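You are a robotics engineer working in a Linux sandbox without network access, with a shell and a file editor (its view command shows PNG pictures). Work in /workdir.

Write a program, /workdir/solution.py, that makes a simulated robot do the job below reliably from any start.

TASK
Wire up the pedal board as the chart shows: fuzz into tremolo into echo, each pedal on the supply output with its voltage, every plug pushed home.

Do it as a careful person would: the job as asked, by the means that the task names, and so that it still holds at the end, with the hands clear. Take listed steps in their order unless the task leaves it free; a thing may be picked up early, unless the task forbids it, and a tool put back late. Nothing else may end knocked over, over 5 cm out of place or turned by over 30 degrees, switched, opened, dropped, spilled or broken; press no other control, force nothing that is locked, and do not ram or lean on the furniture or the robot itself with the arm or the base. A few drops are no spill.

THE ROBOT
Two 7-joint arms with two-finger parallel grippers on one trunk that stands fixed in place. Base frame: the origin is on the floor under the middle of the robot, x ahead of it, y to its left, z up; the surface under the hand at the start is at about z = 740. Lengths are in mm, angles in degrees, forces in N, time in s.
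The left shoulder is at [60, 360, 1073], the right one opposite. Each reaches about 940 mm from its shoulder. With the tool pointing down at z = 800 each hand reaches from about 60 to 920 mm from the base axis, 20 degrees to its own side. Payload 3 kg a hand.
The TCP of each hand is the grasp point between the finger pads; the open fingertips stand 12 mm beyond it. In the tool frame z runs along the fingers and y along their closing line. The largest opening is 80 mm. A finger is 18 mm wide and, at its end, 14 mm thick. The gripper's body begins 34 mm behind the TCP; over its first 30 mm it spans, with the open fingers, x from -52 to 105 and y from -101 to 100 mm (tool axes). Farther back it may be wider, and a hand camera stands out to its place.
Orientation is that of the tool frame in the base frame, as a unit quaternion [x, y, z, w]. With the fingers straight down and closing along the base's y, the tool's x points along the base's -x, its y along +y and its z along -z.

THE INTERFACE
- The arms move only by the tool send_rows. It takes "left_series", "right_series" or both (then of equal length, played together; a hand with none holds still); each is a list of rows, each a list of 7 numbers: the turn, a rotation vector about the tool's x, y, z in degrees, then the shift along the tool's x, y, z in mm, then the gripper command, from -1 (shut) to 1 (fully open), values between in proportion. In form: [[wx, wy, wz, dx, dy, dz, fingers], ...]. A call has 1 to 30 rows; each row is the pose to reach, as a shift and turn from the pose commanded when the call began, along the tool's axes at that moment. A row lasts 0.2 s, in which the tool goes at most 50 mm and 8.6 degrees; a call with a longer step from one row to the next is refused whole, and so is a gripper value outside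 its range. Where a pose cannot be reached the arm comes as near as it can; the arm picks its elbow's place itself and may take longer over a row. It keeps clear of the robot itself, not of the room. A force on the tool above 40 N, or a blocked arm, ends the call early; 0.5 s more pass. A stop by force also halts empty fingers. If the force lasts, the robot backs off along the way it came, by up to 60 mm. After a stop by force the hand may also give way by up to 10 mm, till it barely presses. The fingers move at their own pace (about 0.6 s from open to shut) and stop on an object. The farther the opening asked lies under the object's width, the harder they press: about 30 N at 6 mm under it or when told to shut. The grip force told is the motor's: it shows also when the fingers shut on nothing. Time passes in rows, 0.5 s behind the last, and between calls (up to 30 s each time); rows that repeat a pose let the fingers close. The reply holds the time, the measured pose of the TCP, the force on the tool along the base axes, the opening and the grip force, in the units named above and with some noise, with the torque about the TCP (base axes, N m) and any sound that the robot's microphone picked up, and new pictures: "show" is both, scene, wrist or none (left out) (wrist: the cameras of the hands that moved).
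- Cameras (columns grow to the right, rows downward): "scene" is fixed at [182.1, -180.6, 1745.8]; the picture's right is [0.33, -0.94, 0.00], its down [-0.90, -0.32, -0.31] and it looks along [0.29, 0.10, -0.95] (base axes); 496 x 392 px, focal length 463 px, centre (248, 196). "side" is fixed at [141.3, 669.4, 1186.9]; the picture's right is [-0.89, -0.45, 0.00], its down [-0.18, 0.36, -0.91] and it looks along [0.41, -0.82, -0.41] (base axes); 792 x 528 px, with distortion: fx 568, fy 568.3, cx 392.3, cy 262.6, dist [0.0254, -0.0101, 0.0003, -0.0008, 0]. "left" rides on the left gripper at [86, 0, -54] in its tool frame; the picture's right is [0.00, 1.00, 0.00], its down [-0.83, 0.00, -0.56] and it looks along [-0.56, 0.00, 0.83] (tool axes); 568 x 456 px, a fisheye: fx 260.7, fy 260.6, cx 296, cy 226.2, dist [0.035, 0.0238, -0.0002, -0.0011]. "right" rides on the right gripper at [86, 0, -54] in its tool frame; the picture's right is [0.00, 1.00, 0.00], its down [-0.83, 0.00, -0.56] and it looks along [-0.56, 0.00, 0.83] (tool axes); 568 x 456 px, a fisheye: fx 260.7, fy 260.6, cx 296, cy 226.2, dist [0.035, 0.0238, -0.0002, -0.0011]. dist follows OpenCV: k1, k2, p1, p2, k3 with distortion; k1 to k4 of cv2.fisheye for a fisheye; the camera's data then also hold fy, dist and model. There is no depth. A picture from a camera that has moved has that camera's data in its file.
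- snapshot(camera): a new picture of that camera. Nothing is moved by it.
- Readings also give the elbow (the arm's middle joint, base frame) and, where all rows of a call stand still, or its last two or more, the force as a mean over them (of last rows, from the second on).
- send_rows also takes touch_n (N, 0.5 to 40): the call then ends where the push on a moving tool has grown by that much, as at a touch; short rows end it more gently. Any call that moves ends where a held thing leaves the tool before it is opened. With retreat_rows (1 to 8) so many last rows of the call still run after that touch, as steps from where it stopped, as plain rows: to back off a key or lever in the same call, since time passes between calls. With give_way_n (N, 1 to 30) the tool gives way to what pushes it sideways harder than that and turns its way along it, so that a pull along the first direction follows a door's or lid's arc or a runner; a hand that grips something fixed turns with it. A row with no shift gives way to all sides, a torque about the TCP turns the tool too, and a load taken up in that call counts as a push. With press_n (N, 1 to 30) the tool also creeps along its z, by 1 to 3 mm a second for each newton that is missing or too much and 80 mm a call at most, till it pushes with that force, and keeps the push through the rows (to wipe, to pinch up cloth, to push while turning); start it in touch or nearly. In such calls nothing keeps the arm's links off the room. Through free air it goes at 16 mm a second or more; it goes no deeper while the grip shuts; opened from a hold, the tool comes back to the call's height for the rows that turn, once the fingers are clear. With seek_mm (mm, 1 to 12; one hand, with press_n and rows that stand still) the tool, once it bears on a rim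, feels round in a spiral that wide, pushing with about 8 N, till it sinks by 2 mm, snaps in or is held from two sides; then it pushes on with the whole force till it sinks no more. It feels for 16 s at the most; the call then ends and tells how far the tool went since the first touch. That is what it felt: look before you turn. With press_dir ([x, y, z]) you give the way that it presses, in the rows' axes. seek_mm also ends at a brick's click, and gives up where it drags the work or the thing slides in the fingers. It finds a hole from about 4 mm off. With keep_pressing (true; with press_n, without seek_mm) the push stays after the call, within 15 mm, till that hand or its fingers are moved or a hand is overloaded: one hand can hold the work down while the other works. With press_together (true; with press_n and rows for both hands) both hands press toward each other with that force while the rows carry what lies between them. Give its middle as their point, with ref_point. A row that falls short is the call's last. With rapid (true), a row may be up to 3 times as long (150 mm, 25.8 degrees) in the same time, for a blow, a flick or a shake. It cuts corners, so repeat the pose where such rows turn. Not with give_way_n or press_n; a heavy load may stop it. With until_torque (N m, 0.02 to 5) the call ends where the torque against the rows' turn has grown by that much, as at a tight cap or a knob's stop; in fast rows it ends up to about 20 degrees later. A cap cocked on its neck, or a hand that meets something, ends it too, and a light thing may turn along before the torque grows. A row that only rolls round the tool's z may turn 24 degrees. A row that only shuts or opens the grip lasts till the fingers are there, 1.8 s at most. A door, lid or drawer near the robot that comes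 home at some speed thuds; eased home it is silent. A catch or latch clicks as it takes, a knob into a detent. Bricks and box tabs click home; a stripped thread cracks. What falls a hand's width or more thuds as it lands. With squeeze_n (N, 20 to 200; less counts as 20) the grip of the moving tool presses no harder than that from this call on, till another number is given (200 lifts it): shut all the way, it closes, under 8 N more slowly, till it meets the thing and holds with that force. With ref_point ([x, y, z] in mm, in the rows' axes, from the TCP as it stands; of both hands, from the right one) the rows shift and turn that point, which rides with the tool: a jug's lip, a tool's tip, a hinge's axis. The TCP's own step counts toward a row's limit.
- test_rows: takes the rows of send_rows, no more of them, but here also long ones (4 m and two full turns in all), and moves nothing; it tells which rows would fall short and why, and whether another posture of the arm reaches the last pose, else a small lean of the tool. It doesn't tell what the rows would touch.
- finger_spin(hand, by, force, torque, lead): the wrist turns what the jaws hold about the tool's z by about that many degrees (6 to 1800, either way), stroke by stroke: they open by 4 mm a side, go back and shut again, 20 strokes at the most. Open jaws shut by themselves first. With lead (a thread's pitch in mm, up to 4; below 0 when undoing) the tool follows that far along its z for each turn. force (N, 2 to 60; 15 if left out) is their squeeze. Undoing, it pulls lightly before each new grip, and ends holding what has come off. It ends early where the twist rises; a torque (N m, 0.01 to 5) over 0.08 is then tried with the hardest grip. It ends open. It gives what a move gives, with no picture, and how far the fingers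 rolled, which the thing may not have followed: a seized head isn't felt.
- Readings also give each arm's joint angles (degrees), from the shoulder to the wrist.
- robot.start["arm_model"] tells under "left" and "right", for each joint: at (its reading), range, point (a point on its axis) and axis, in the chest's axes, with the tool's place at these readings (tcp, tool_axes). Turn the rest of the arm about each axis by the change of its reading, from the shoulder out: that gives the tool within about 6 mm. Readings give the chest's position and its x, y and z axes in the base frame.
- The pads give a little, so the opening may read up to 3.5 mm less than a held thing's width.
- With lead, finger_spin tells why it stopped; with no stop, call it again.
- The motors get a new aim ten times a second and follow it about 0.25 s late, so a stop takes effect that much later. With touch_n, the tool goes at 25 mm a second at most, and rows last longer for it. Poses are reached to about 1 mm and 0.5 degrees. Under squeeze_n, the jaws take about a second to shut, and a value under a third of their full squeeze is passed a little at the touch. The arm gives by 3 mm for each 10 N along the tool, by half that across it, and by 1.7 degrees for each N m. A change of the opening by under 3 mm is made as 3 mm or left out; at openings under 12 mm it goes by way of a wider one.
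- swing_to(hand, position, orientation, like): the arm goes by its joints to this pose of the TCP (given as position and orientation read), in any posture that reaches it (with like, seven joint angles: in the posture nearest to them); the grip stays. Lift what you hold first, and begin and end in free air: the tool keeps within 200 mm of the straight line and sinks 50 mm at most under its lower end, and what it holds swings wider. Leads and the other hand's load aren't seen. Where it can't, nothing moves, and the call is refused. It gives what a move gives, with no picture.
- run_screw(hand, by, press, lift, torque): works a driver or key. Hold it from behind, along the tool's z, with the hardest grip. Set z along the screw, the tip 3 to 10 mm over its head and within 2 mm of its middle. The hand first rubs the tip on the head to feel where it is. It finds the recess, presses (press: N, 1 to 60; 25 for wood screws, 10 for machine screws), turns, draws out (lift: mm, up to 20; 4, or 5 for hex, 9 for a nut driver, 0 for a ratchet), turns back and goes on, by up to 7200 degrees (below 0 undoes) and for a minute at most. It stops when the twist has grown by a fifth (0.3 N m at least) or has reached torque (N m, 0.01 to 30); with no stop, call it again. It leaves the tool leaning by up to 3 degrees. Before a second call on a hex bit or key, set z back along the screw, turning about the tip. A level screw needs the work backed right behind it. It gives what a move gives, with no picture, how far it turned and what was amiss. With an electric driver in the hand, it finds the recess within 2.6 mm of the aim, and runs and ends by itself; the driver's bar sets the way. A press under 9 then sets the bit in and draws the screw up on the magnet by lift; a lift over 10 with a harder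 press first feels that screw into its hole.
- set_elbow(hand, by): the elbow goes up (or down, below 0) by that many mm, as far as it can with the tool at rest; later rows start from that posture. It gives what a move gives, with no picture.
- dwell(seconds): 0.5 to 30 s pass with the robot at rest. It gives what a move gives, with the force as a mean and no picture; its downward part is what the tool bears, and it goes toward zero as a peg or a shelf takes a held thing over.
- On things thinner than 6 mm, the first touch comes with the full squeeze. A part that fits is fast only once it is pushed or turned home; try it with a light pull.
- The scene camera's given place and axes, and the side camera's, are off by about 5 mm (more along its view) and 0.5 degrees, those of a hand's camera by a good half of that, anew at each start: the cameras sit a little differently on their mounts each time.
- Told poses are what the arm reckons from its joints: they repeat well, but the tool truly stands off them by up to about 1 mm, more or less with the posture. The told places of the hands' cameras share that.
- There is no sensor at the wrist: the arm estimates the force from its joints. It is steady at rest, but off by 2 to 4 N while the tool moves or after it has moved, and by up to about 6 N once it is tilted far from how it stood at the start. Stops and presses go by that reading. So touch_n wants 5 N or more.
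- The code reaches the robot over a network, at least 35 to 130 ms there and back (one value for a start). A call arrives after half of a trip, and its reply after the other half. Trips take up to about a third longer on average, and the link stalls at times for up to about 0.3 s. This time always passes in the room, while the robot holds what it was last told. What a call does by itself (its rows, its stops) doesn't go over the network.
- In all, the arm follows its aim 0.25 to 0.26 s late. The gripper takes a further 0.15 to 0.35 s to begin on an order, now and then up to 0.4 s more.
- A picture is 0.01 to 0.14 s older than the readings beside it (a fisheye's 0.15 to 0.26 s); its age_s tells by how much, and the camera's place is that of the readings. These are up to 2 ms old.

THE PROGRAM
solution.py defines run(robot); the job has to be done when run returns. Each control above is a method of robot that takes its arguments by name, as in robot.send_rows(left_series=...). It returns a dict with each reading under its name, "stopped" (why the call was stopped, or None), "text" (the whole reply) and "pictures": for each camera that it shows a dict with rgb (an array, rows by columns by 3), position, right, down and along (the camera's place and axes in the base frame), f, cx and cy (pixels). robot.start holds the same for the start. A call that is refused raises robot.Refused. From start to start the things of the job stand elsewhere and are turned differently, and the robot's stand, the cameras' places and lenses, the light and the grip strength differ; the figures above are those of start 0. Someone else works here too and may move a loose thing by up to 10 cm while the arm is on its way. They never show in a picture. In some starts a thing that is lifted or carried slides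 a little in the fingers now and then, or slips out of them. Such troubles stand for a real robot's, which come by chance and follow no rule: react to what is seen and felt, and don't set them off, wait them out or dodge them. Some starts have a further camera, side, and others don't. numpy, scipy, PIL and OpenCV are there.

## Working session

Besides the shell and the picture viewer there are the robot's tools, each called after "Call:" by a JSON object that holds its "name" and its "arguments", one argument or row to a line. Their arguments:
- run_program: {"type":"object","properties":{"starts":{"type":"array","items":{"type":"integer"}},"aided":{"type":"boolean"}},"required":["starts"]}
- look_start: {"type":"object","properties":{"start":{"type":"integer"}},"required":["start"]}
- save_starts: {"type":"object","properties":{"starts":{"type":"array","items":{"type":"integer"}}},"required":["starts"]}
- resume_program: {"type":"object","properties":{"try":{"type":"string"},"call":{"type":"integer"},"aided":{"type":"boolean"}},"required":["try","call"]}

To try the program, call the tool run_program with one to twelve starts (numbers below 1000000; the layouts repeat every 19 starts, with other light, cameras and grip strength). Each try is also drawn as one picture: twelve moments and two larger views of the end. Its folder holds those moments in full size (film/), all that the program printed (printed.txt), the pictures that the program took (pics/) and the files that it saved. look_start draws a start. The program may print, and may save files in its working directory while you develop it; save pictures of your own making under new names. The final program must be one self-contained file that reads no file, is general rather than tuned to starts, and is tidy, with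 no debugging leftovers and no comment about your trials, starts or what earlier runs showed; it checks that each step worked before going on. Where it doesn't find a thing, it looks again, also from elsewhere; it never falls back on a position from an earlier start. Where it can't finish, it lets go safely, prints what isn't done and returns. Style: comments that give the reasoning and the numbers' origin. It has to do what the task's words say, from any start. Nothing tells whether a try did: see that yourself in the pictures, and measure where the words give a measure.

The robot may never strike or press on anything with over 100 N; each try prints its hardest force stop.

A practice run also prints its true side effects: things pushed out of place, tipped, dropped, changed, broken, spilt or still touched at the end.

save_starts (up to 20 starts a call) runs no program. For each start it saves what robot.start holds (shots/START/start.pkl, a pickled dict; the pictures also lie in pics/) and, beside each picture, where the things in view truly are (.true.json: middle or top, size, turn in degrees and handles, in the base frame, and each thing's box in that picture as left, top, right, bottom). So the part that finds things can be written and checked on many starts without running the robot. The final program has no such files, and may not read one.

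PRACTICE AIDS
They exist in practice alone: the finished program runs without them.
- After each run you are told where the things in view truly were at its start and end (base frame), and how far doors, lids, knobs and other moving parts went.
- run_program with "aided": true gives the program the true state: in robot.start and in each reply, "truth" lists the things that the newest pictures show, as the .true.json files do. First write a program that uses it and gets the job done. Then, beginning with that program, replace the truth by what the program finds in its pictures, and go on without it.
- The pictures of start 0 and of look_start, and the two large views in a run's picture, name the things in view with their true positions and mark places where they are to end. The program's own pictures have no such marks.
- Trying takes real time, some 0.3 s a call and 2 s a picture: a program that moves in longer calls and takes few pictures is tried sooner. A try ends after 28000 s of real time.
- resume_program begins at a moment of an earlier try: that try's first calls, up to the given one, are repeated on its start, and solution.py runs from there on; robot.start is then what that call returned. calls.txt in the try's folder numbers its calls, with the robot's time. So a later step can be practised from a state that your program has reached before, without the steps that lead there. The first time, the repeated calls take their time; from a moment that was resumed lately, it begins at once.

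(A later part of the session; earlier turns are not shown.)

View /workdir/view/a.png

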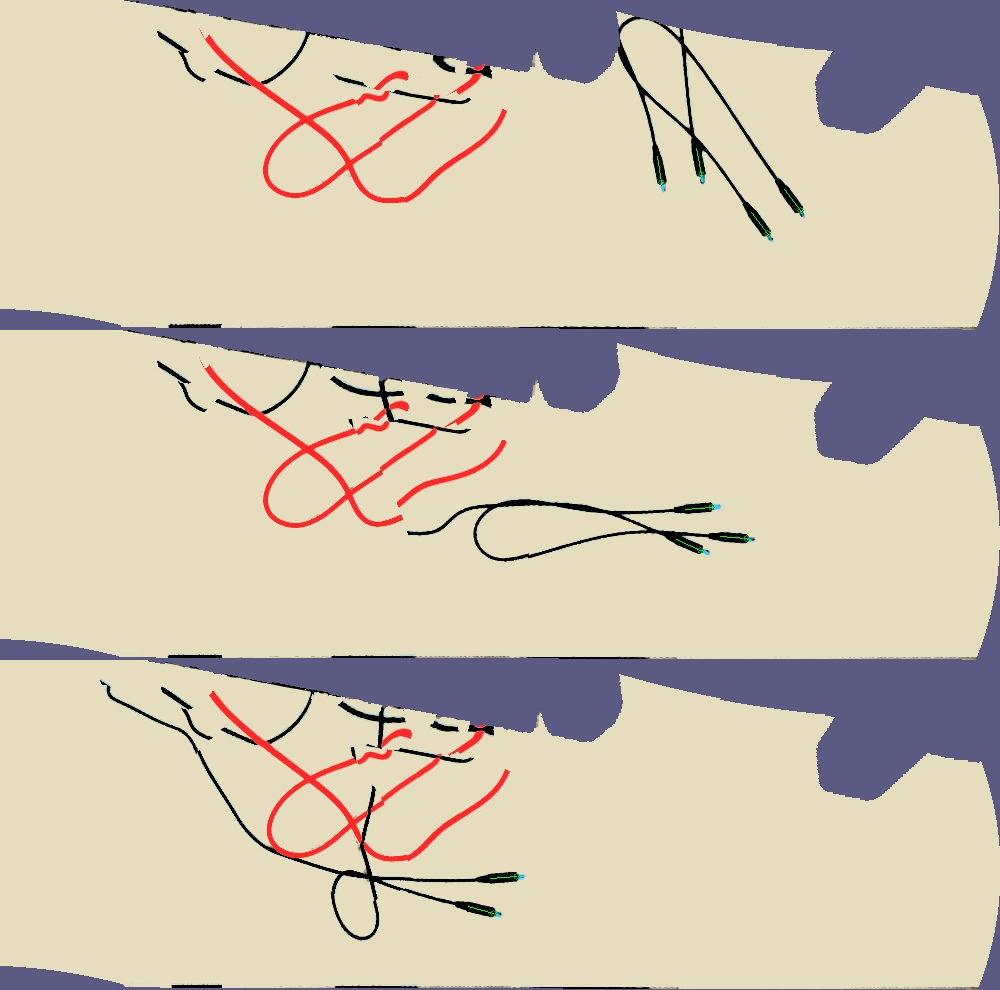

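```bash
cd /workdir/dev && wc -l p*.py dev*.py && cat p4_job.py
```

```text
  496 p1_base.py
  284 p2_see.py
  302 p3_plan.py
  623 p4_job.py
   29 devjob.py
   23 devlog.py
   12 devres.py
 1769 total


# ---------------------------------------------------------------------------------------------
# The job
# ---------------------------------------------------------------------------------------------
# What the chart shows, each lead with its right-hand jack first, and what it costs to make it
# before the others. The short patch lead is best made first, as it hangs clear of the rest.
CONNECTIONS = [(PATCH, ("tremolo IN", "fuzz OUT"), 0.0), (POWER, ("tremolo 18 V", "supply 18 V"), 8.0),
               (POWER, ("fuzz 9 V", "supply 9 V"), 9.0), (POWER, ("echo 12 V", "supply 12 V"), 10.0),
               (PATCH, ("tremolo OUT", "echo IN"), 12.0)]
KINDS = {jack: kind for kind, jacks, _ in CONNECTIONS for jack in jacks}
PAIRS = {jack: jacks for _, jacks, _ in CONNECTIONS for jack in jacks}

# Poses of the hand for looking: a, b, height, heading from the board's, lean.
CALIBRATION_POSES = [(-90, 0, 130, 0, 10), (-70, 110, 110, 0, 0), (-90, 130, 120, -35, 10), (-120, 0, 105, 0, 25),
                     (-40, 0, 150, 0, -10), (-70, -110, 110, 0, 0), (-90, -130, 120, 35, 10)]
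BOARD_POSES = [(-100, 0, 125, 0, 10), (-70, 70, 115, 0, 5), (-70, -70, 115, 0, 5)]
# At a lean of -25 the camera looks about straight down, with the hand out of its way.
SURVEY_POSES = [(-60, 170, 190, 0, -25), (-60, -110, 190, 0, -25), (-60, -400, 190, 0, -25)]
FURTHER_POSES = [(60, -400, 190, 0, -25), (-40, -620, 190, 0, -25),
                 (-130, -250, 150, 0, -20), (-130, 30, 150, 0, -20), (-30, 300, 150, 0, -15)]
CARRY = 112.0       # height of the TCP with a plug
HOME_GAP = 1.2      # about as well as the gap under a handle can be seen
PUSHES = 8          # the most for one plug that has jammed


class Job:
    def __init__(self, robot):
        readings = dict(robot.start)
        self.arms = [Arm(robot, readings, side) for side in ("left", "right")]
        self.arm = self.arms[0]     # the one that is out over the table; the other is parked
        self.board = self.table = self.scene = None
        self.leads = [Lead(kind, [None, None]) for kind, _, _ in CONNECTIONS]
        self.plugged = set()        # jacks with a plug in them
        self.latched = set()        # those that were heard to snap, with no pop from any since
        self.doubts = {}            # jacks whose plug may not be home, with the pushes left for it
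        self.checked = False        # whether all plugs were looked at since the last one went in
        self.lying = []             # the leads' loose plugs that the last survey saw
        self.obstacles = []         # those, and whatever else looked much like a plug
        self.tried = []             # the moves made since a plug last went in
        self.robot = robot  #D

    def use(self, arm):
        if arm is not self.arm:
            self.arm.park()
            self.arm = arm

    def by_readiness(self):
        return sorted(self.arms, key=lambda arm: arm is not self.arm)

    # ---- Looking ----------------------------------------------------------------------------
    def look(self, a, b, height, turn, lean, arms=None):
        """A picture from a pose in board coordinates, or from as near to it as an arm gets."""
        position, heading = self.board.point(a, b, height), self.board.heading + turn
        for shift in (0.0, -25.0, 25.0, -50.0, 50.0, -100.0, 100.0, -150.0):
            for arm in arms or self.by_readiness():
                nearer = position + shift * unit(heading_of(position - arm.shoulder))
                if arm.reaches(nearer, heading, lean):
                    self.use(arm)
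                    return arm.look(nearer, heading, lean)
        raise Trouble("no arm reaches a place to look from")

    def refit(self, view):
        """Bring the board's pose up to date, and give the jacks whose rings were seen."""
        rough = Board(np.r_[self.board.origin[:2], self.arm.table_z], self.board.heading)
        board, _, (seen,) = fit_board([view.picture], rough, self.arm.mount)
        if seen:
            self.board = board
        self.note()  #D
        return seen

    def find_board(self):
        """From high up by the pedals' colours, then from near by the rings of the jacks."""
        self.robot.tag = 'overview'  #D
        for x in (430.0, 370.0, 500.0):
            rough = board_by_colour([self.arm.look(np.array([x, self.arm.sign * y, TABLE_Z + 260.0]), 0.0)
                                     for y in (140.0, 0.0, -140.0)])
            if rough is not None:
                self.board = rough
                view = self.look(*CALIBRATION_POSES[0], arms=[self.arm])
                self.board = board_by_rings(view, rough)
                dbg('  found', rough.origin, rough.heading, self.board.origin, round(self.board.heading, 1), len(find_rings(view, self.board, 9.0)))
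                if len(find_rings(view, self.board, 9.0)) >= 0.4 * (len(JACKS) - len(self.plugged)):
                    return
        raise Trouble("the pedal board is not to be seen")

    def calibrate(self, arm):
        """The told camera pose is some 3 mm off, a jack's hole 7 mm wide. The rings, seen from
        several sides, tell how the camera sits. They must still be free for that."""
        self.robot.tag = 'cal'  #D
        views = [self.look(*pose, arms=[arm]) for pose in CALIBRATION_POSES]
        board, mount, seen = fit_board([view.picture for view in views], self.board, arm.mount, calibrate=True)
        if min(map(len, seen)) < 5 or len(set.union(*seen)) < len(JACKS) - 2:
            raise Trouble("the jacks are not where the board was")
        self.board, arm.mount, arm.table_z = board, mount, board.origin[2]
        self.note(); dbg(arm.side, 'calibrated', board.origin, round(board.heading, 1), np.round(mount, 2) * 10, list(map(len, seen)))  #D

    def check_board(self):
        """Make sure that the board is where it was, and find it again if it is not."""
        free = set(JACKS) - self.plugged
        for again in (False, True):
            if again:
                dbg('  BOARD LOST')
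                self.find_board()
            self.robot.tag = 'board'  #D
            seen = set()
            for pose in BOARD_POSES:
                view = self.look(*pose)
                seen |= self.refit(view)
                # A board that is shifted by one jack would still show some rings in place.
                if len(seen & free) >= (0.4 if again else 0.65) * len(free):
                    for jack in seen & self.plugged:
                        self.check_plug(jack)
                    return view
                dbg('  board: few rings', len(seen), 'of', len(free))
        raise Trouble("too few of the jacks are to be seen")

    def check_plug(self, jack):
        """A jack shows its ring if its plug is out, but also if that is only partly in."""
        found = self.inspect(jack)
        if found is None:
            self.came_out(jack)
        else:
            self.judge(jack, found)

    def judge(self, jack, found):
        """Note what `inspect` found. A plug snaps some 3 mm before its seat, and a tug at its
        cord can draw it back that far; one that is hidden from view is pushed to make sure."""
        if found and abs(found[1]) < HOME_GAP:
            self.doubts.pop(jack, None)
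        else:
            self.doubts.setdefault(jack, PUSHES if found and jack not in self.latched else 2)

    def came_out(self, jack):
        """Take note that a jack has lost its plug."""
        dbg('  CAME OUT', jack)
        self.plugged.discard(jack)
        self.latched.discard(jack)
        self.doubts.pop(jack, None)
        lead = next(lead for lead in self.leads if jack in lead.jacks)
        lead.ends.append(Plug(lead.kind, self.board.point(-40.0, JACKS[jack][0]), self.board.heading))
        if len(lead.ends) == 2:
            lead.jacks = ()

    def survey(self, thorough):
        """Map the table anew and find the leads' loose plugs in the map."""
        self.arm.opening = 80.0
        views = [self.check_board()]
        self.robot.tag = 'survey'  #D
        for poses in (SURVEY_POSES, FURTHER_POSES):
            for pose in poses:
                views.append(self.look(*pose))
                self.note()  #D
            self.table = self.table or find_table(views[1:], self.board)
            self.scene = Scene()
            for view in views:
                self.scene.add(view, self.board, self.plugged, self.table)
            found = {kind: self.scene.plugs(kind, self.board.origin[2]) for kind in (PATCH, POWER)}
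            loose = [lead.kind for lead in self.leads for _ in lead.ends]
            sure = [kind for kind in found for plug in found[kind] if plug.score > 0.7]
            if not thorough and all(sure.count(kind) >= loose.count(kind) for kind in found):
                break
        self.lying = []
        for kind in found:
            leads = [lead for lead in self.leads if lead.kind is kind and lead.ends]
            if any(None in lead.ends for lead in leads):    # pairs made with a plug missing may be wrong
                for lead in leads:
                    lead.ends = lead.ends if lead.jacks else [None, None]
            if leads:
                for lead, share in zip(leads, identify(leads, found[kind], self.scene, self.board, self.plugged)):
                    lead.ends = [plug or end for plug, end in zip(share, lead.ends)]
                    self.lying += [plug for plug in share if plug]
        self.obstacles = [plug for kind in found for plug in found[kind] if plug in self.lying or plug.score > 0.65]
        self.report(found)  #D

    def look_closely(self, lead, plug, move):
        """The plug as seen from just above, right before the hand comes down."""
        self.use(move.arm)
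        arm = self.arm
        above = np.r_[move.position[:2], arm.table_z + HOVER]
        arm.travel(above, move.heading, move.lean)
        arm.raise_elbow()
        self.robot.tag = 'close'  #D
        view = arm.look(above, move.heading, move.lean)
        self.scene.add(view, self.board, self.plugged, self.table)
        self.note()  #D
        near = [other for other in self.scene.plugs(plug.kind, arm.table_z, least=0.35)
                if other.distance(plug) < 10.0 and abs(wrapped(other.heading - plug.heading)) < 30.0]
        if not near:
            raise Trouble(f"the {plug.kind.name} plug is no longer where it lay")
        # Seen at a slant, the rim of the handle's front stands out beyond the shoulder.
        sight = near[0].shoulder - view.position
        overhang = plug.kind.radius * abs(sight @ unit(near[0].heading) / sight[2])
        seen = replace(near[0], shoulder=near[0].point(-overhang))
        self.obstacles.remove(plug)
        lead.ends[lead.ends.index(plug)] = seen
        return seen

    # ---- Choosing ---------------------------------------------------------------------------
    def burial(self, lead, jacks):
        """The cost of hanging a lead's cord over other leads' loose plugs. It may come to lie
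        anywhere between its jacks, as far out as its length goes. Near the board it hangs in the
        air and bars the hand."""
        spans = [JACKS[jack][0] for jack in jacks]
        tails, cost = self.board.point(-PLUG_TAIL, spans), 0.0
        for plug in (end for other in self.leads if other is not lead for end in other.ends if end):
            middle = plug.point(GRIP_AT)
            a, b, _ = self.board.coordinates(middle)
            if (min(spans) - 50.0 < b < max(spans) + 50.0
                    and np.linalg.norm(middle - tails, axis=1).sum() < lead.kind.cord_lengths[0] + 40.0):
                cost += lead.kind.cord_radius * (8.0 if a > -120.0 else 2.5)
        return cost

    def connection(self, lead):
        """The two jacks that a lead is best put to, and the cost of that. None if it has to wait:
        only one lead of a kind is half done at a time, so that its plug can be told from the rest."""
        if lead.jacks:
            return -2.0, lead.jacks
        if any(other.kind is lead.kind and other.jacks and other.ends for other in self.leads):
            return np.inf, ()
        return min((cost + self.burial(lead, jacks), jacks) for kind, jacks, cost in CONNECTIONS
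                   if kind is lead.kind and not self.plugged & set(jacks))

    def reluctance(self, lead, plug, jack):
        """What speaks against taking this plug to this jack now, on the scale of a move's cost."""
        cost = 10.0 * any(other.kind is lead.kind and None in other.ends for other in self.leads)
        if lead.jacks:
            return cost
        mate, first = lead.ends[1 - lead.ends.index(plug)] or plug, jack == PAIRS[jack][0]
        # A mate that lies close to the board goes first, before its own cord can shut it in.
        (own, a), (_, b), _ = self.board.coordinates([plug.point(GRIP_AT), mate.point(GRIP_AT)])
        cost += 12.0 * (a > max(own, -85.0) and abs(b) < PLATE[3] + 40.0)
        cost += 6.0 * (a > -105.0 and abs(b - JACKS[jack][0]) < 75.0)
        # Of two plugs far apart, the farther one would be carried across the other.
        own, other = np.linalg.norm([plug.shoulder, mate.shoulder] - self.board.jack(jack), axis=1)
        cost += max(own - other - 50.0, 0.0) / 50.0
        # The bend of a folded lead takes along any light plug that lies in it.
        for other in self.lying:
            offset = other.point(GRIP_AT) - (plug.shoulder + mate.shoulder) / 2
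            in_bend = -260.0 < offset @ unit(plug.heading) < 0.0 and abs(offset @ unit(plug.heading + 90.0)) < 45.0
            cost += 5.0 * (in_bend and other.kind is lead.kind is POWER and other not in lead.ends)
        # The leads nearest the board go first, as a lead is dragged over those between. The cord
        # stays uncrossed if the right one of its plugs goes to the right jack, and goes first.
        a, b, _ = self.board.coordinates((plug.shoulder + mate.shoulder) / 2)
        is_right = (mate.shoulder - plug.shoulder) @ unit(plug.heading + 90.0) >= 0.0
        return (cost + (max(-a, 0.0) + 3.0 * max(abs(b) - PLATE[3], 0.0)) / 20.0
                + 1.5 * (is_right != first) + 2.0 * (not first))

    def choose(self):
        """The planner for the easiest of all loose plugs, and its move."""
        options = [(cost + self.reluctance(lead, plug, jack), lead, plug, jack)
                   for lead in self.leads if lead.ends for cost, jacks in [self.connection(lead)]
                   for plug in lead.ends if plug in self.lying for jack in jacks if jack not in self.plugged]
        least, best = np.inf, None
        for bias, *option in sorted(options, key=lambda option: option[0]):
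            planner = Planner(self, *option)
            move = planner.best(self.arms) if bias < least else None
            if move: dbg('    option', planner.plug.kind.name, self.ab(planner.plug), planner.jack, round(bias, 1), move.purpose, round(move.cost, 1))  #D
< truncated lines 268-342 >
...s missed the {plug.kind.name} plug")
        # The pads give by about 1.4 mm on a handle.
        return arm.position[2] - plug.shoulder[2] if abs(width + 1.4 - 2 * plug.kind.radius) < 1.2 else None

    def carry(self, position, heading, lean):
        self.arm.rise(CARRY)
        if self.arm.holding():
            self.arm.travel(position, heading, lean, pace=22.0)
        if not self.arm.holding():
            raise Trouble("the plug slipped out of the fingers")

    def lay_aside(self, planner, move):
        arm = self.arm
        position, heading, laid = planner.resting_place(move)
        dbg('    lay at', self.ab(laid))
        self.carry(np.r_[position[:2], arm.table_z + HOVER], heading, move.lean)
        # If more than the plug is in the grip, a short fall lets the cords draw them apart.
        bunch = arm.reading("opening") > 2 * laid.kind.radius
        self.lower(position + (20.0 if bunch else 1.0) * UP, heading, move.lean)
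        arm.fingers(max(arm.reading("opening"), 2 * laid.kind.radius) + 8.0)
        arm.rise()
        return laid

    def plug_in(self, plug, move, jack, above_axis):
        """Carry the plug to its jack and push it in. False if it is still in the hand, outside."""
        arm, kind, b = self.arm, plug.kind, JACKS[jack][0]
        ahead = -move.along + above_axis * np.tan(np.radians(move.lean))    # the shoulder, of the TCP
        # The cord is drawn along well before the board, and the plug comes to the jack from there.
        waypoint = self.board.point(-150.0, b, CARRY)
        if arm.reaches(waypoint, self.board.heading, move.lean):
            self.carry(waypoint, self.board.heading, move.lean)
        self.robot.tag = 'jack'  #D
        # The hand hides what is straight before it, so it looks from the side.
        for side in (-np.sign(b), np.sign(b)):
            if jack in self.refit(self.look(-65.0, b + 55.0 * side, CARRY, 0.0, move.lean, arms=[arm])):
                break
        else:
            dbg('    jack not seen')
            return False
        way = unit(self.board.heading)
        home = self.board.jack(jack) + (SEAT - ahead) * way + (above_axis + 0.5) * UP
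        before = home - (kind.pin + 7.0) * way
        self.carry(np.r_[(before - 8.0 * way)[:2], arm.table_z + HOVER], self.board.heading, move.lean)
        arm.move(before - 8.0 * way, pace=12.0, touch_n=10.0)
        self.robot.tag = 'pre'  #D
        arm.go(before, self.board.heading, move.lean, pace=4.0, rest=1)
        dbg('    pre', self.inhand(plug), arm.reading('opening'), arm.reading('wrist_force'), arm.reading('joint angles'))
        snaps = arm.snaps
        # 9 N slide the pin in as far as the jack's spring.
        arm.rows([(arm.position, arm.axes)] * 3, press_n=9.0, seek_mm=5.0, press_dir=(arm.axes.T @ way).tolist())
        depth = kind.pin + (arm.position - home) @ way
        dbg('    seek depth', round(depth, 1), 'off', np.array(self.board.coordinates(arm.position)) - self.board.coordinates(home), arm.snaps - snaps)
        if depth < 1.0 or not self.push_home(jack, kind.pin - depth, snaps):
            # Without a snap, only a pin that is well inside holds the plug up till the next push.
            short, *aside = np.subtract(self.board.coordinates(home), self.board.coordinates(arm.position))
            inside = -2.0 < short < kind.pin - 8.0 and np.hypot(*aside) < 3.5
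            dbg('      no snap', round(short, 1), np.round(aside, 1), inside)
            if not inside and not arm.move(before - 8.0 * way, pace=5.0, touch_n=14.0)["stopped"]:
                return False
            self.doubts[jack] = PUSHES
        self.release(jack)
        return True

    def push_home(self, jack, gap, snaps):
        """Push the held plug past the jack's spring; True if it has snapped since the count
        `snaps`. A pin that is a degree askew binds, and the board slides at about 20 N. So the
        push stays under that, while the plug is wiggled about the jack's mouth."""
        arm, way, mouth = self.arm, unit(self.board.heading), self.board.jack(jack)
        start, heading, lean = arm.position, arm.heading, arm.lean
        for force in (13.0, 14.5, 16.0):
            if (arm.position - start) @ way > gap + 4.0:
                break
            turns = [tool_axes(heading + np.cos(phase), lean + 1.5 * np.sin(phase))
                     for phase in np.radians(np.arange(60.0, 721.0, 60.0))] + [tool_axes(heading, lean)] * 2
            arm.rows([(mouth + turn @ arm.axes.T @ (arm.position - mouth), turn) for turn in turns],
                     press_n=force, press_dir=(arm.axes.T @ way).tolist())
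            dbg('      push', force, round((arm.position - start) @ way - gap, 1), 'F', arm.reading("wrist_force"), arm.snaps - snaps)
            if arm.snaps > snaps or jack in self.latched:
                break
        if arm.snaps == snaps and self.doubts.get(jack, 0) > 1:
            arm.move(arm.position + 4.0 * way, rest=2)      # harder, but too short to shift the board far
            dbg('      stroke', round((arm.position - start) @ way - gap, 1), 'F', arm.reading("wrist_force"), arm.snaps - snaps)
        # The arm gives by 1.5 mm for each 10 N: it draws back by that much, so as to let go unloaded.
        arm.move(arm.position - 0.15 * np.clip(-arm.reading("wrist_force") @ way, 0.0, 24.0) * way, rest=1)
        if arm.snaps > snaps:
            self.latched.add(jack)
        return arm.snaps > snaps

    def release(self, jack):
        self.arm.fingers(2 * KINDS[jack].radius + 7.0)
        self.arm.rise()

    def inspect(self, jack):
        """The plug in a jack and its gap to home, or None, from right above."""
        self.robot.tag = 'in'  #D
        sightings = []
        for aside in (0.0, 40.0):       # a cord that lies across may spoil one view
            b = JACKS[jack][0] - np.sign(JACKS[jack][0]) * aside
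            found = plug_in_jack(self.look(5.0, b, 110.0, 0.0, -20.0), self.board, jack, KINDS[jack])
            self.note(); dbg('    INSPECT', jack, found and '%.1f %.2f' % (found[1], found[0].score), self.seated(jack))  #D
            if found and abs(found[1]) < HOME_GAP:
                return found
            sightings += [found] if found else []
        return max(sightings, key=lambda found: found[0].score, default=None)

    def take_in_jack(self, jack, arms):
        """Shut the fingers on the plug in a jack. Gives its gap to home, or None if it is gone."""
        self.check_board()
        if jack not in self.plugged:
            return None
        kind = KINDS[jack]
        # If cords hide the plug, the fingers feel for it halfway between loose and home.
        halfway = Plug(kind, self.board.point(SEAT - 4.0, JACKS[jack][0], JACK_HEIGHT), self.board.heading)
        plug, gap = self.inspect(jack) or (halfway, 4.0)
        position = plug.point(GRIP_AT) + 7.0 * UP
        arm, lean = next(((arm, lean) for lean in (0.0, 10.0) for arm in arms
                          if arm.reaches(position, plug.heading, lean)), (arms[0], 0.0))
        self.use(arm)
        arm.opening = 2 * kind.radius + 8.0
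        if self.lower(position, plug.heading, lean) > 3.0:
            raise Trouble("the fingers came down on something")
        # A side load would bind the pin in the jack, so the hand gives way as the fingers shut.
        arm.fingers(0.0, rows=10, give_way_n=1.0)
        dbg('    again', jack, arm.reading('opening'), self.inhand(plug), arm.reading('wrist_force'))
        if arm.holding():
            return gap
        self.release(jack)
        self.came_out(jack)
        return None

    def push_again(self, jack):
        """A plug that was held askew jams in its jack. Let go, it has lined up with the hole, so
        take it anew and push."""
        self.doubts[jack] -= 1
        gap = self.take_in_jack(jack, self.by_readiness())
        if gap is not None:
            self.push_home(jack, gap, self.arm.snaps)
            self.release(jack)
            found = self.inspect(jack)
            self.judge(jack, found)
            # Where no gap can be made out, the snap and the push have to do.
            if jack in self.latched and (found is None or found[1] < 0.0):
                self.doubts.pop(jack, None)

    def haul_out(self, lead):
        """Free a plug that is buried under other cords: take its lead out of the jack again, and
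        draw it away to the free table at the right till the buried end follows."""
        (jack,), arm = self.plugged.intersection(lead.jacks), self.arms[1]
        self.tried.clear()
        dbg('  HAUL', jack)
        if self.take_in_jack(jack, [arm]) is None:
            return
        # A plug comes out at 6 to 10 N.
        if arm.move(arm.position - (lead.kind.pin + 8.0) * unit(self.board.heading), pace=2.0, touch_n=14.0)["stopped"]:
            self.release(jack)
            self.doubts[jack] = PUSHES
            return
        self.came_out(jack)
        arm.popped = False
        _, start, _ = self.table.coordinates(arm.position)
        # A cord's length past the last jack and its hanging cord.
        end = self.table.coordinates(self.board.origin)[1] - PLATE[3] - 90.0 - lead.kind.cord_lengths[0]
        for along, turn in ((start - 60.0, -45.0), (end, -90.0)):
            self.carry(self.table.point(120.0, along, CARRY), self.table.heading + turn, 0.0)
        below = np.r_[arm.position[:2], arm.table_z]
        lead.ends = [Plug(lead.kind, below + along * unit(arm.heading), arm.heading + turn)
                     for along, turn in ((-GRIP_AT, 0.0), (-PLUG_TAIL - lead.kind.cord_lengths[0], 180.0))]
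        self.let_go()

    def step(self, thorough):
        """Look at the table, and make one move with one plug."""
        self.survey(thorough)
        try:
            planner, move = self.choose()
        except Trouble:
            for lead in self.leads:
                lead.setbacks += 3
            raise
        lead, jack = planner.lead, planner.jack
        lead.setbacks += 1 + (move.cost > 5.0)
        try:
            plug = self.look_closely(lead, planner.plug, move)
            planner = Planner(self, lead, plug, jack, planner.lane)
            planned = planner.best([self.arm])
            if planned is None:
                raise Trouble("the hand can't get at the plug")
            move = planned
        finally:
            self.tried.append(move)
        index = lead.ends.index(plug)
        dbg('  MOVE', round(self.arm.readings['clock']), self.arm.side, move.purpose, plug.kind.name, self.ab(plug), '->', jack, 'cost', round(move.cost, 1), 'along', move.along, 'slant', round(wrapped(move.heading - plug.heading)), 'lean', move.lean, 'open', round(move.opening), move.push if move.push is not None else '')
        if move.push is not None:
            lead.ends[index] = self.sweep(plug, move) if move.purpose == SWEEP else self.drag(plug, move)
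            return
        above_axis = self.grasp(plug, move)
        if move.purpose == PLUG_IN and above_axis is not None and self.plug_in(plug, move, jack, above_axis):
            self.plugged.add(jack)
            self.checked = False
            lead.jacks, lead.setbacks = PAIRS[jack], 0
            del lead.ends[index]
            self.tried.clear()
        else:
            lead.ends[index] = self.lay_aside(planner, move)

    def check_all(self):
        """Look at every plug once more, as a later cord may have tugged at it."""
        self.arm.opening = 80.0
        self.check_board()
        for arm in self.arms:
            if arm.popped:
                self.latched.clear()
            arm.popped = False
        for jack in sorted(self.plugged, key=lambda jack: JACKS[jack][0]):
            self.judge(jack, self.inspect(jack))
        self.checked = True

    def let_go(self):
        """Put down whatever the hand holds, if it can where it came from, and rise."""
        arm = self.arm
        if arm.holding():
            if self.tried:
                if self.board.coordinates(arm.position)[0] > -60.0 and arm.position[2] > arm.table_z + 25.0:
                    arm.move(arm.position - 40.0 * unit(self.board.heading), pace=5.0, touch_n=8.0)
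                with contextlib.suppress(Trouble):
                    move = self.tried[-1]
                    arm.travel(np.r_[move.position[:2], arm.table_z + HOVER], move.heading, move.lean, pace=22.0)
            arm.move(skimming(arm.position, arm.heading, arm.lean, arm.table_z + 2.0), pace=10.0, touch_n=7.0)
            arm.fingers(arm.reading("opening") + 9.0)
        with contextlib.suppress(Trouble):
            arm.rise()

    def prepare(self):
        self.arms[1].park()
        for attempts_left in (2, 1, 0):
            try:
                self.find_board()
                for arm in self.by_readiness():
                    self.calibrate(arm)
                return
            except Trouble as trouble:
                dbg('  TROUBLE', trouble)
                if not attempts_left:
                    raise

    def work(self):
        """Go on till all is done, or till a long run of steps has brought no further plug in."""
        thorough, most, idle, reason = True, 0, 0, "no plug would go in"
        while idle < 30:
            to_push = [jack for jack, pushes in self.doubts.items() if pushes]
            stuck = [lead for lead in self.leads if lead.jacks and lead.ends and lead.setbacks >= 6]
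            try:
                if any(arm.popped for arm in self.arms):
                    self.check_all()
                elif to_push:
                    self.push_again(to_push[0])
                elif stuck:
                    stuck[0].setbacks = 0
                    self.haul_out(stuck[0])
                elif any(lead.ends for lead in self.leads):
                    self.step(thorough)
                    thorough = False
                elif not self.checked:
                    self.check_all()
                else:
                    return
            except Trouble as trouble:
                dbg('  TROUBLE', trouble)
                self.let_go()
                thorough, reason = True, str(trouble)
            idle = 0 if len(self.plugged) > most else idle + 1
            most = max(most, len(self.plugged))
        raise Trouble(reason)

    def run(self):
        try:
            self.prepare()
            self.work()
        except Trouble as trouble:
            print(f"Giving up: {trouble}.")
        with contextlib.suppress(Trouble):
            self.let_go()
            self.arm.park()
        undone = [f"{one} to {other}" for _, (one, other), _ in CONNECTIONS if not self.plugged >= {one, other}]
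        undone += [f"the plug in {jack} may not be home" for jack in self.doubts]
        print("Not done: " + "; ".join(undone) if undone else "All five leads are plugged in and home.")
        self.final()  #D


def run(robot):
    robot = Logged(robot)  #D
    Job(robot).run()
```

```bash
cd /workdir/dev && cat p3_plan.py
```

```text
@dataclass(eq=False)
class Lead:
    kind: Kind
    ends: list              # the plugs that are not in a jack, as last known; None if never seen
    jacks: tuple = ()       # its two jacks, once a plug is in one of them
    setbacks: int = 0       # a measure of how much has failed since then


def identify(leads, found, scene, board, plugged):
    """Share the plugs found out among the loose ends of the leads of one kind: a list for each
    lead, with None for an end that is not seen. Most plugs lie where they lay before; where
    both ends of a lead are loose and either has moved, the cord between them has to be there."""
    slots = [(lead, end) for lead in leads for end in lead.ends]
    found = found[:len(slots) + 1]
    options = found + [None] * max(1, len(slots) - len(found))
    traces = {}

    def single(lead, end, plug):
        if plug is None:
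            return 105.0
        cost = 90.0 * max(0.0, 0.9 - plug.score)
        if end is not None:
            shift = plug.distance(end)
            cost += 2.0 * min(shift, 8.0) + 0.08 * shift + 0.03 * abs(wrapped(plug.heading - end.heading))
        for jack in plugged.intersection(lead.jacks):
            span = np.linalg.norm(plug.point(-PLUG_TAIL) - board.jack(jack))
            cost += max(0.0, span - lead.kind.cord_lengths[1] - PLUG_TAIL)
        return cost

    def paired(lead, one, other):
        if one is None or other is None:
            return 25.0
        if None not in lead.ends and max(one.distance(lead.ends[0]), other.distance(lead.ends[1])) < 8.0:
            return 0.0
        for plug in (one, other):
            if plug not in traces:
                traces[plug] = dict(zip(found, scene.follow(plug, found)))
        # A lead that nobody has touched is folded in two, with its plugs side by side.
        folded = 0.3 * min(one.distance(other), 150.0) if None in lead.ends else 0.0
        return min(traces[one][other], 70.0) / 2 + min(traces[other][one], 70.0) / 2 + folded

    singles = np.array([[single(*slot, plug) for plug in options] for slot in slots])
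    choices = np.array(list(itertools.permutations(range(len(options)), len(slots))))
    bounds = singles[np.arange(len(slots)), choices].sum(1)
    least, best = np.inf, None
    for index in bounds.argsort():
        if bounds[index] >= least:
            break
        chosen = iter(options[i] for i in choices[index])
        shares = [[next(chosen) for _ in lead.ends] for lead in leads]
        cost = bounds[index] + sum(paired(lead, *share) for lead, share in zip(leads, shares) if len(share) == 2)
        if cost < least:
            least, best = cost, shares
    dbg('  identify', leads[0].kind.name, len(found), 'of', len(slots), 'cost', round(least), 'traces', len(traces))
    return best


# ---------------------------------------------------------------------------------------------
# Planning
# ---------------------------------------------------------------------------------------------
PLUG_IN, LAY_ASIDE, SWEEP, DRAG = "plug in", "lay aside", "sweep", "drag"
GRIP_AT = -15.0     # along the handle: the fingers then end 5 mm short of the jack
SKIM = 1.7          # of the fingertips over the table; they still reach well under a plug's axis
PLAY = 3.0          # between an open finger and the plug
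DRAG_COST = 7.0     # where a plain grip costs 0, and laying a plug aside 3


@dataclass
class Move:
    """Something to do to a plug. The pose is the hand's once it is down at the table."""
    cost: float
    purpose: str
    position: np.ndarray
    heading: float
    lean: float
    opening: float = 0.0
    along: float = GRIP_AT      # where the fingers take the plug
    push: np.ndarray = None     # the hand's way along the table in a sweep or a drag
    arm: Arm = None


def skimming(point, heading, lean, table_z):
    """The TCP with the fingertips just over the table and their middle line through `point`."""
    tilt = np.radians(lean)
    height = FINGERTIP * np.cos(tilt) + FINGER_HALF_WIDTH * abs(np.sin(tilt)) + SKIM
    return point + (table_z + height - point[2]) * (UP - np.tan(tilt) * unit(heading))


class Planner:
    """Finds the best next move that brings one plug toward one jack. The hand's body is 200 mm
    wide and lower than the pedals when the fingers are at the table, so a plug that lies along
    the board can't be taken square: it is first taken aslant and laid aside, swept out, or
    dragged out by its cord. With a `lane`, the plug is only to be laid off those points."""

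    def __init__(self, job, lead, plug, jack, lane=None):
        self.job, self.lead, self.plug, self.jack, self.lane = job, lead, plug, jack, lane
        self.board, self.table_z = job.board, job.board.origin[2]
        self.others = [other for other in job.obstacles
                       if other.distance(plug) > 6.0 or abs(wrapped(other.heading - plug.heading)) > 30.0]
        self.anchors = [self.board.point(-PLUG_TAIL, JACKS[name][0]) for name in job.plugged.intersection(lead.jacks)]
        self.solids = np.array(board_parts(job.plugged))
        self.solids[:, 2, 0] = -100.0       # the hand comes from above, so it can't get under any

    def clutter(self, points, cell):
        """What lies under points of `cell` mm2 each, as mm2 of red cord; summed along the last
        axis. Black cord is hardly thicker than the fingers skim, and a plug is a real obstacle."""
        seen = self.job.scene.at(points)
        amount = (1.0 * (seen[..., RED] > 0.5) + 0.5 * (seen[..., BLACK] > 0.5)
                  + 0.15 * (1.0 - seen[..., :HIDDEN].sum(-1)).clip(0.0))
        amount *= ~self.plug.covers(points, 2.0, tail=PLUG_TAIL + 8.0)
        for other in self.others:
            amount += 8.0 * other.covers(points, 0.5)
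        return cell * amount.sum(-1)

    def footprint(self, point, heading, opening):
        """The clutter under the fingers, and that between them."""
        along, across = lattice((-9.5, 9.5), (0.0, 1.0), step=(1.5, 0.1)).T[..., None]
        line, sideways = point + along * unit(heading), unit(heading + 90.0)
        finger = (opening / 2 - 0.5 + 15.0 * across) * sideways
        under = self.clutter(line + finger, 1.85) + self.clutter(line - finger, 1.85)
        return under, self.clutter(line + (across - 0.5) * opening * sideways, 0.12 * opening)

    def clear(self, position, heading, lean, opening):
        """Whether the hand keeps clear of the board and of the plugs in it: by 3.5 mm, and by
        1.5 mm with the fingertips, which a small turn of the hand hardly moves."""
        parts = np.concatenate([lattice(*part, step=7.0) for part in hand_parts(opening)])
        points = np.stack(self.board.coordinates(parts @ tool_axes(heading, lean).T + position), -1)
        near = (points[:, 0] > -PLUG_TAIL - 5.0) & (points[:, 2] < KNOB_TOP + 5.0)
        outside = np.maximum(self.solids[..., 0] - points[near, None], points[near, None] - self.solids[..., 1])
        return np.all(np.linalg.norm(outside.clip(0.0), axis=2).T > np.where(parts[near, 2] > -8.0, 1.5, 3.5))

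    def takes_square(self, plug, spare=0.0):
        """Whether the board leaves room for a plain grip on a plug, with so many mm to spare."""
        point = plug.point(GRIP_AT) + spare * unit(self.board.heading)
        return self.clear(skimming(point, plug.heading, 0.0, self.table_z), plug.heading, 0.0, 24.0)

    def inserts(self, arm, lean):
        """Whether the arm gets to the jack with a plug that it took at this lean."""
        return arm.reaches(self.board.jack(self.jack) - 15.0 * unit(self.board.heading), self.board.heading, lean)

    def within_lead(self, points, used):
        """Whether the cord, less the length `used`, gets to the points from a plug in a jack."""
        return np.all([np.linalg.norm(points - anchor, axis=-1) < self.plug.kind.cord_lengths[0] - used
                       for anchor in self.anchors], axis=0)

    def grips(self):
        plug, kind = self.plug, self.plug.kind
        along, across = lattice((2.0, kind.pin + 2.0), (-6.0, 6.0), step=2.0).T
        at_pin = self.clutter(plug.point(along, across), 3.6)
        # Each as (along, slant, shift sideways, extra opening, cost). Past a slant of 45 degrees
        # the pads' edges would miss the plug. The wide ones take it along with its neighbour.
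        places = [(GRIP_AT, slant, 0.0, 0.0, abs(slant) / 30.0) for slant in (15, -15, 30, -30, 45, -45)]
        places += [(along, 0, shift, 0.0, cost + abs(shift) / 6.0) for shift in (0.0, 1.8, -1.8)
                   for along, cost in ((GRIP_AT, 0.0), (-9.0, 0.3), (-22.0, 0.3), (kind.pin / 2, 1.0),
                                       (kind.pin - 1.0, 2.5), (-34.0, 2.0))]
        places += [(GRIP_AT, 0, side * extra / 2, extra, extra / 8.0)
                   for extra in (6.0, 13.0, 22.0) for side in (1.0, -1.0)]
        for along, slant, shift, extra, cost in places:
            radius = PIN_RADIUS if along > 10.0 else kind.radius
            width = (2 * radius + 2 * FINGER_HALF_WIDTH * np.sin(np.radians(abs(slant)))) / np.cos(np.radians(slant))
            opening, point = width + 2 * PLAY + extra, plug.point(along, shift)
            under, between = self.footprint(point, plug.heading + slant, opening)
            for turn, lean in itertools.product((0.0, 180.0), (0.0, 10.0, 20.0, -10.0)):
                heading = plug.heading + slant + turn
                move = Move(cost + under / 30.0 + abs(lean) / 25.0, PLUG_IN,
                            skimming(point, heading, lean, self.table_z), heading, lean, opening, along)
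                if along == GRIP_AT and abs(slant) <= 15 and turn == 0.0 and 0.0 <= lean <= 10.0:
                    yield replace(move, cost=move.cost + (under / 3 + between + at_pin) / 15.0)
                yield replace(move, cost=move.cost + 3.0 + min(between / 25.0, 6.0), purpose=LAY_ASIDE)

    def sweeps(self):
        """The shut fingers come down beside the plug and push it to where it can be taken. That
        sweeps its neighbours along with it, so it is a last resort unless the board is in the way."""
        plug, kind = self.plug, self.plug.kind
        base = 12.0 if self.takes_square(plug) else 3.3
        for side, slant in itertools.product((90.0, -90.0), (0.0, 15.0, -15.0, 35.0, -35.0)):
            way = plug.heading + side + slant
            for length in np.arange(30.0, 141.0, 10.0):
                swept = replace(plug, shoulder=plug.shoulder + length * unit(way))
                if self.takes_square(swept, spare=12.0):
                    break
            else:
                continue
            if self.job.table.margin(swept.shoulder) < 70.0:
                continue
            along, across = lattice((-PLUG_TAIL, kind.pin), (kind.radius, length + 25.0), step=3.0).T
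            in_the_way = self.clutter(plug.point(along) + across[:, None] * unit(way), 9.0)
            # Each as (along, the plug's radius there, cost): by its tail it is dragged, not pushed.
            for along, radius, cost in ((-13.0, kind.radius, 0.0), (-26.0, kind.radius, 0.7), (-42.0, 3.0, 2.0),
                                        (kind.pin / 2 + 10.0, PIN_RADIUS, 2.5)):
                for play in (4.0, 1.0):
                    gap = ((radius + play + FINGER_THICKNESS * np.sin(np.radians(abs(slant))))
                           / np.cos(np.radians(slant)) + FINGER_HALF_WIDTH)
                    point = plug.point(along) - gap * unit(way)
                    total = (base + cost + length / 100.0 + abs(slant) / 60.0 + (4.0 - play) / 8.0
                             + self.footprint(point, way, 0.0)[0] / 40.0 + min(in_the_way / 400.0, 4.0))
                    for turn, lean in ((180.0, 0.0), (180.0, 10.0), (180.0, 20.0),
                                       (0.0, 0.0), (0.0, -10.0), (0.0, -20.0)):
                        yield Move(total + abs(lean) / 50.0, SWEEP, skimming(point, way + turn, lean, self.table_z),
                                   way + turn, lean, along=along, push=(length + play) * unit(way))

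    def drags(self):
        """The fingers pinch the cord where it lies free and draw the plug out by it. A limp cord
        turns the plug tail first; a stiff one shifts it as it lies, along with any plug in its way."""
        plug, kind, scene = self.plug, self.plug.kind, self.job.scene
        tail, axis = plug.point(-PLUG_TAIL), plug.point(np.linspace(-PLUG_TAIL, kind.pin, 8))
        along, across = lattice((-PLUG_TAIL, kind.pin), (-25.0, 25.0), step=3.0).T
        pulls = []
        for way, pull in itertools.product(self.board.heading + np.arange(0.0, 360.0, 15.0), (45.0, 80.0, 120.0)):
            drawn = Plug(kind, tail + (pull - PLUG_TAIL) * unit(way), way + 180.0)
            a, b, _ = self.board.coordinates(drawn.point(-PLUG_TAIL))
            too_near = max(a + 130.0, 0.0) * (abs(b) < PLATE[3] + 130.0)
            pulls.append((drawn, too_near / 20.0 + self.clutter(drawn.point(along, across), 9.0) / 200.0
                          + abs(wrapped(drawn.heading - plug.heading)) / 90.0))
        for length, points, headings, costs in scene.trace(plug, 241.0):
            point = np.r_[points[0], self.table_z]
            if length % 20.0 or scene.at(point)[kind.layer] < 0.5:
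                continue
            crowding = sum(self.footprint(point, headings[0], 16.0)) - 20.0 * kind.cord_radius ** 2 / 1.4
            for drawn, cost in pulls:
                push = (drawn.point(-PLUG_TAIL - length) - point) * [1.0, 1.0, 0.0]
                if abs(wrapped(heading_of(push) - heading_of(point - tail))) > 100.0:
                    continue    # the cord would be pushed, and might go anywhere
                lane = axis + np.linspace(0.05, 1.0, 20)[:, None, None] * push
                swept = [other.shoulder + 1.2 * push for other in self.others
                         if other.covers(lane, kind.radius - 2.0).any()]
                if (self.job.table.margin([point + push, plug.shoulder + push, drawn.shoulder, *swept]).min() > 50.0
                        and self.within_lead(point + push, length + 25.0)):
                    cost += (DRAG_COST + 4.0 * len(swept) + (length + np.linalg.norm(push)) / 200.0
                             + costs[0] / 20.0 + max(crowding, 0.0) / 10.0)
                    for heading in (headings[0], headings[0] + 180.0):
                        # The fingertips have to get 2 mm under the cord's axis, which is at the table.
                        position = skimming(point, heading, 0.0, self.table_z - SKIM + kind.cord_radius - 2.0)
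                        yield Move(cost, DRAG, position, heading, 0.0, 16.0, -PLUG_TAIL - length, push)

    def cheapest(self, moves, arms):
        """The cheapest of the moves that one of the arms can make, or None. Moves like those that
        have not led anywhere cost more, and so does the arm that would first have to come out."""
        offers = []
        for move in moves:
            for earlier in self.job.tried:
                apart = np.linalg.norm(earlier.position - move.position)
                if earlier.purpose == move.purpose and apart < 50.0:
                    move.cost += 3.0 if apart < 5.0 and abs(wrapped(earlier.heading - move.heading)) < 10.0 else 0.8
            offers += [replace(move, arm=arm, cost=move.cost + 0.6 * (arm is not self.job.arm)) for arm in arms]
        for move in sorted(offers, key=lambda move: move.cost):
            poses = [(position, move.heading, move.lean)
                     for position in [move.position] + ([] if move.push is None else [move.position + move.push])]
            if (move.arm.roughly_reaches(move.position, move.heading, slack=1.0)
                    and all(self.clear(*pose, move.opening) and move.arm.reaches(*pose) for pose in poses)
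                    and (move.purpose != PLUG_IN or self.inserts(move.arm, move.lean))):
                return move
        return None

    def best(self, arms):
        """The move to make, or None. Tracing the cord takes a while, so that waits till it may pay."""
        if self.lane is not None:
            easy = [move for move in self.grips() if move.purpose == LAY_ASIDE and move.cost < 10.0]
            return self.cheapest(easy, arms)
        move = self.cheapest(itertools.chain(self.grips(), self.sweeps()), arms)
        if move is None or move.cost > DRAG_COST + 1.0:
            drag = self.cheapest(self.drags(), arms)
            if move is None or drag and drag.cost < move.cost:
                return drag
        return move

    def resting_place(self, move):
        """Where to lay down the plug that `move` has taken: on bare table, and so that an arm
        that reaches the jack can take it square. Gives the hand's pose and the plug."""
        plug, arm, job = self.plug, move.arm, self.job
        turn = 180.0 * (abs(wrapped(move.heading - plug.heading)) > 90.0)
        takers = [other for other in job.arms if self.inserts(other, 0.0) or self.inserts(other, 10.0)] or job.arms
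        spots = lattice((-240.0, -100.0), (-480.0, 320.0), (0.0, 330.0), step=np.array([20.0, 20.0, 30.0]))
        points, headings = self.board.point(*spots.T[:2], plug.kind.radius), self.board.heading + spots[:, 2]
        shoulders = points - GRIP_AT * unit(headings)
        tails = shoulders - PLUG_TAIL * unit(headings)
        good = (arm.roughly_reaches(points, headings + turn)
                & np.any([other.roughly_reaches(points, headings) for other in takers], axis=0)
                & (job.table.margin([shoulders, tails]).min(0) > 60.0)
                & self.within_lead(tails, used=85.0))     # by its bends
        if self.lane is not None:
            good &= np.minimum(cdist(shoulders, self.lane), cdist(tails, self.lane)).min(1) > 35.0
        points, headings, shoulders = points[good], headings[good], shoulders[good]
        along, across = lattice((-PLUG_TAIL - 10.0, plug.kind.pin + 8.0), (-30.0, 30.0), step=3.0).T[..., None]
        around = shoulders[:, None] + along * unit(headings)[:, None] + across * unit(headings + 90.0)[:, None]
        turns = np.array([abs(arm.wrist_heading(point, heading + turn) - arm.heading)
                          for point, heading in zip(points, headings)])
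        shifts = shoulders - plug.shoulder
        # A plug that is moved tail first piles up its cord beside it.
        costs = (self.clutter(around, 9.0) / 150.0 + np.linalg.norm(shifts, axis=1) / 100.0 + turns / 90.0
                 + np.maximum(-shifts @ unit(plug.heading) - 20.0, 0.0) / 80.0)
        for index in costs.argsort():
            laid = Plug(plug.kind, shoulders[index], headings[index])
            heading = laid.heading + turn
            position = skimming(laid.point(move.along), heading, move.lean, self.table_z)
            # Once let go, the cord turns the plug back by some 20 degrees.
            if (all(self.takes_square(replace(laid, heading=laid.heading + back), spare=12.0) for back in (20.0, -20.0))
                    and self.clear(position, heading, move.lean, 30.0) and arm.reaches(position, heading, move.lean)):
                return position, heading, laid
        return move.position, move.heading, plug
```

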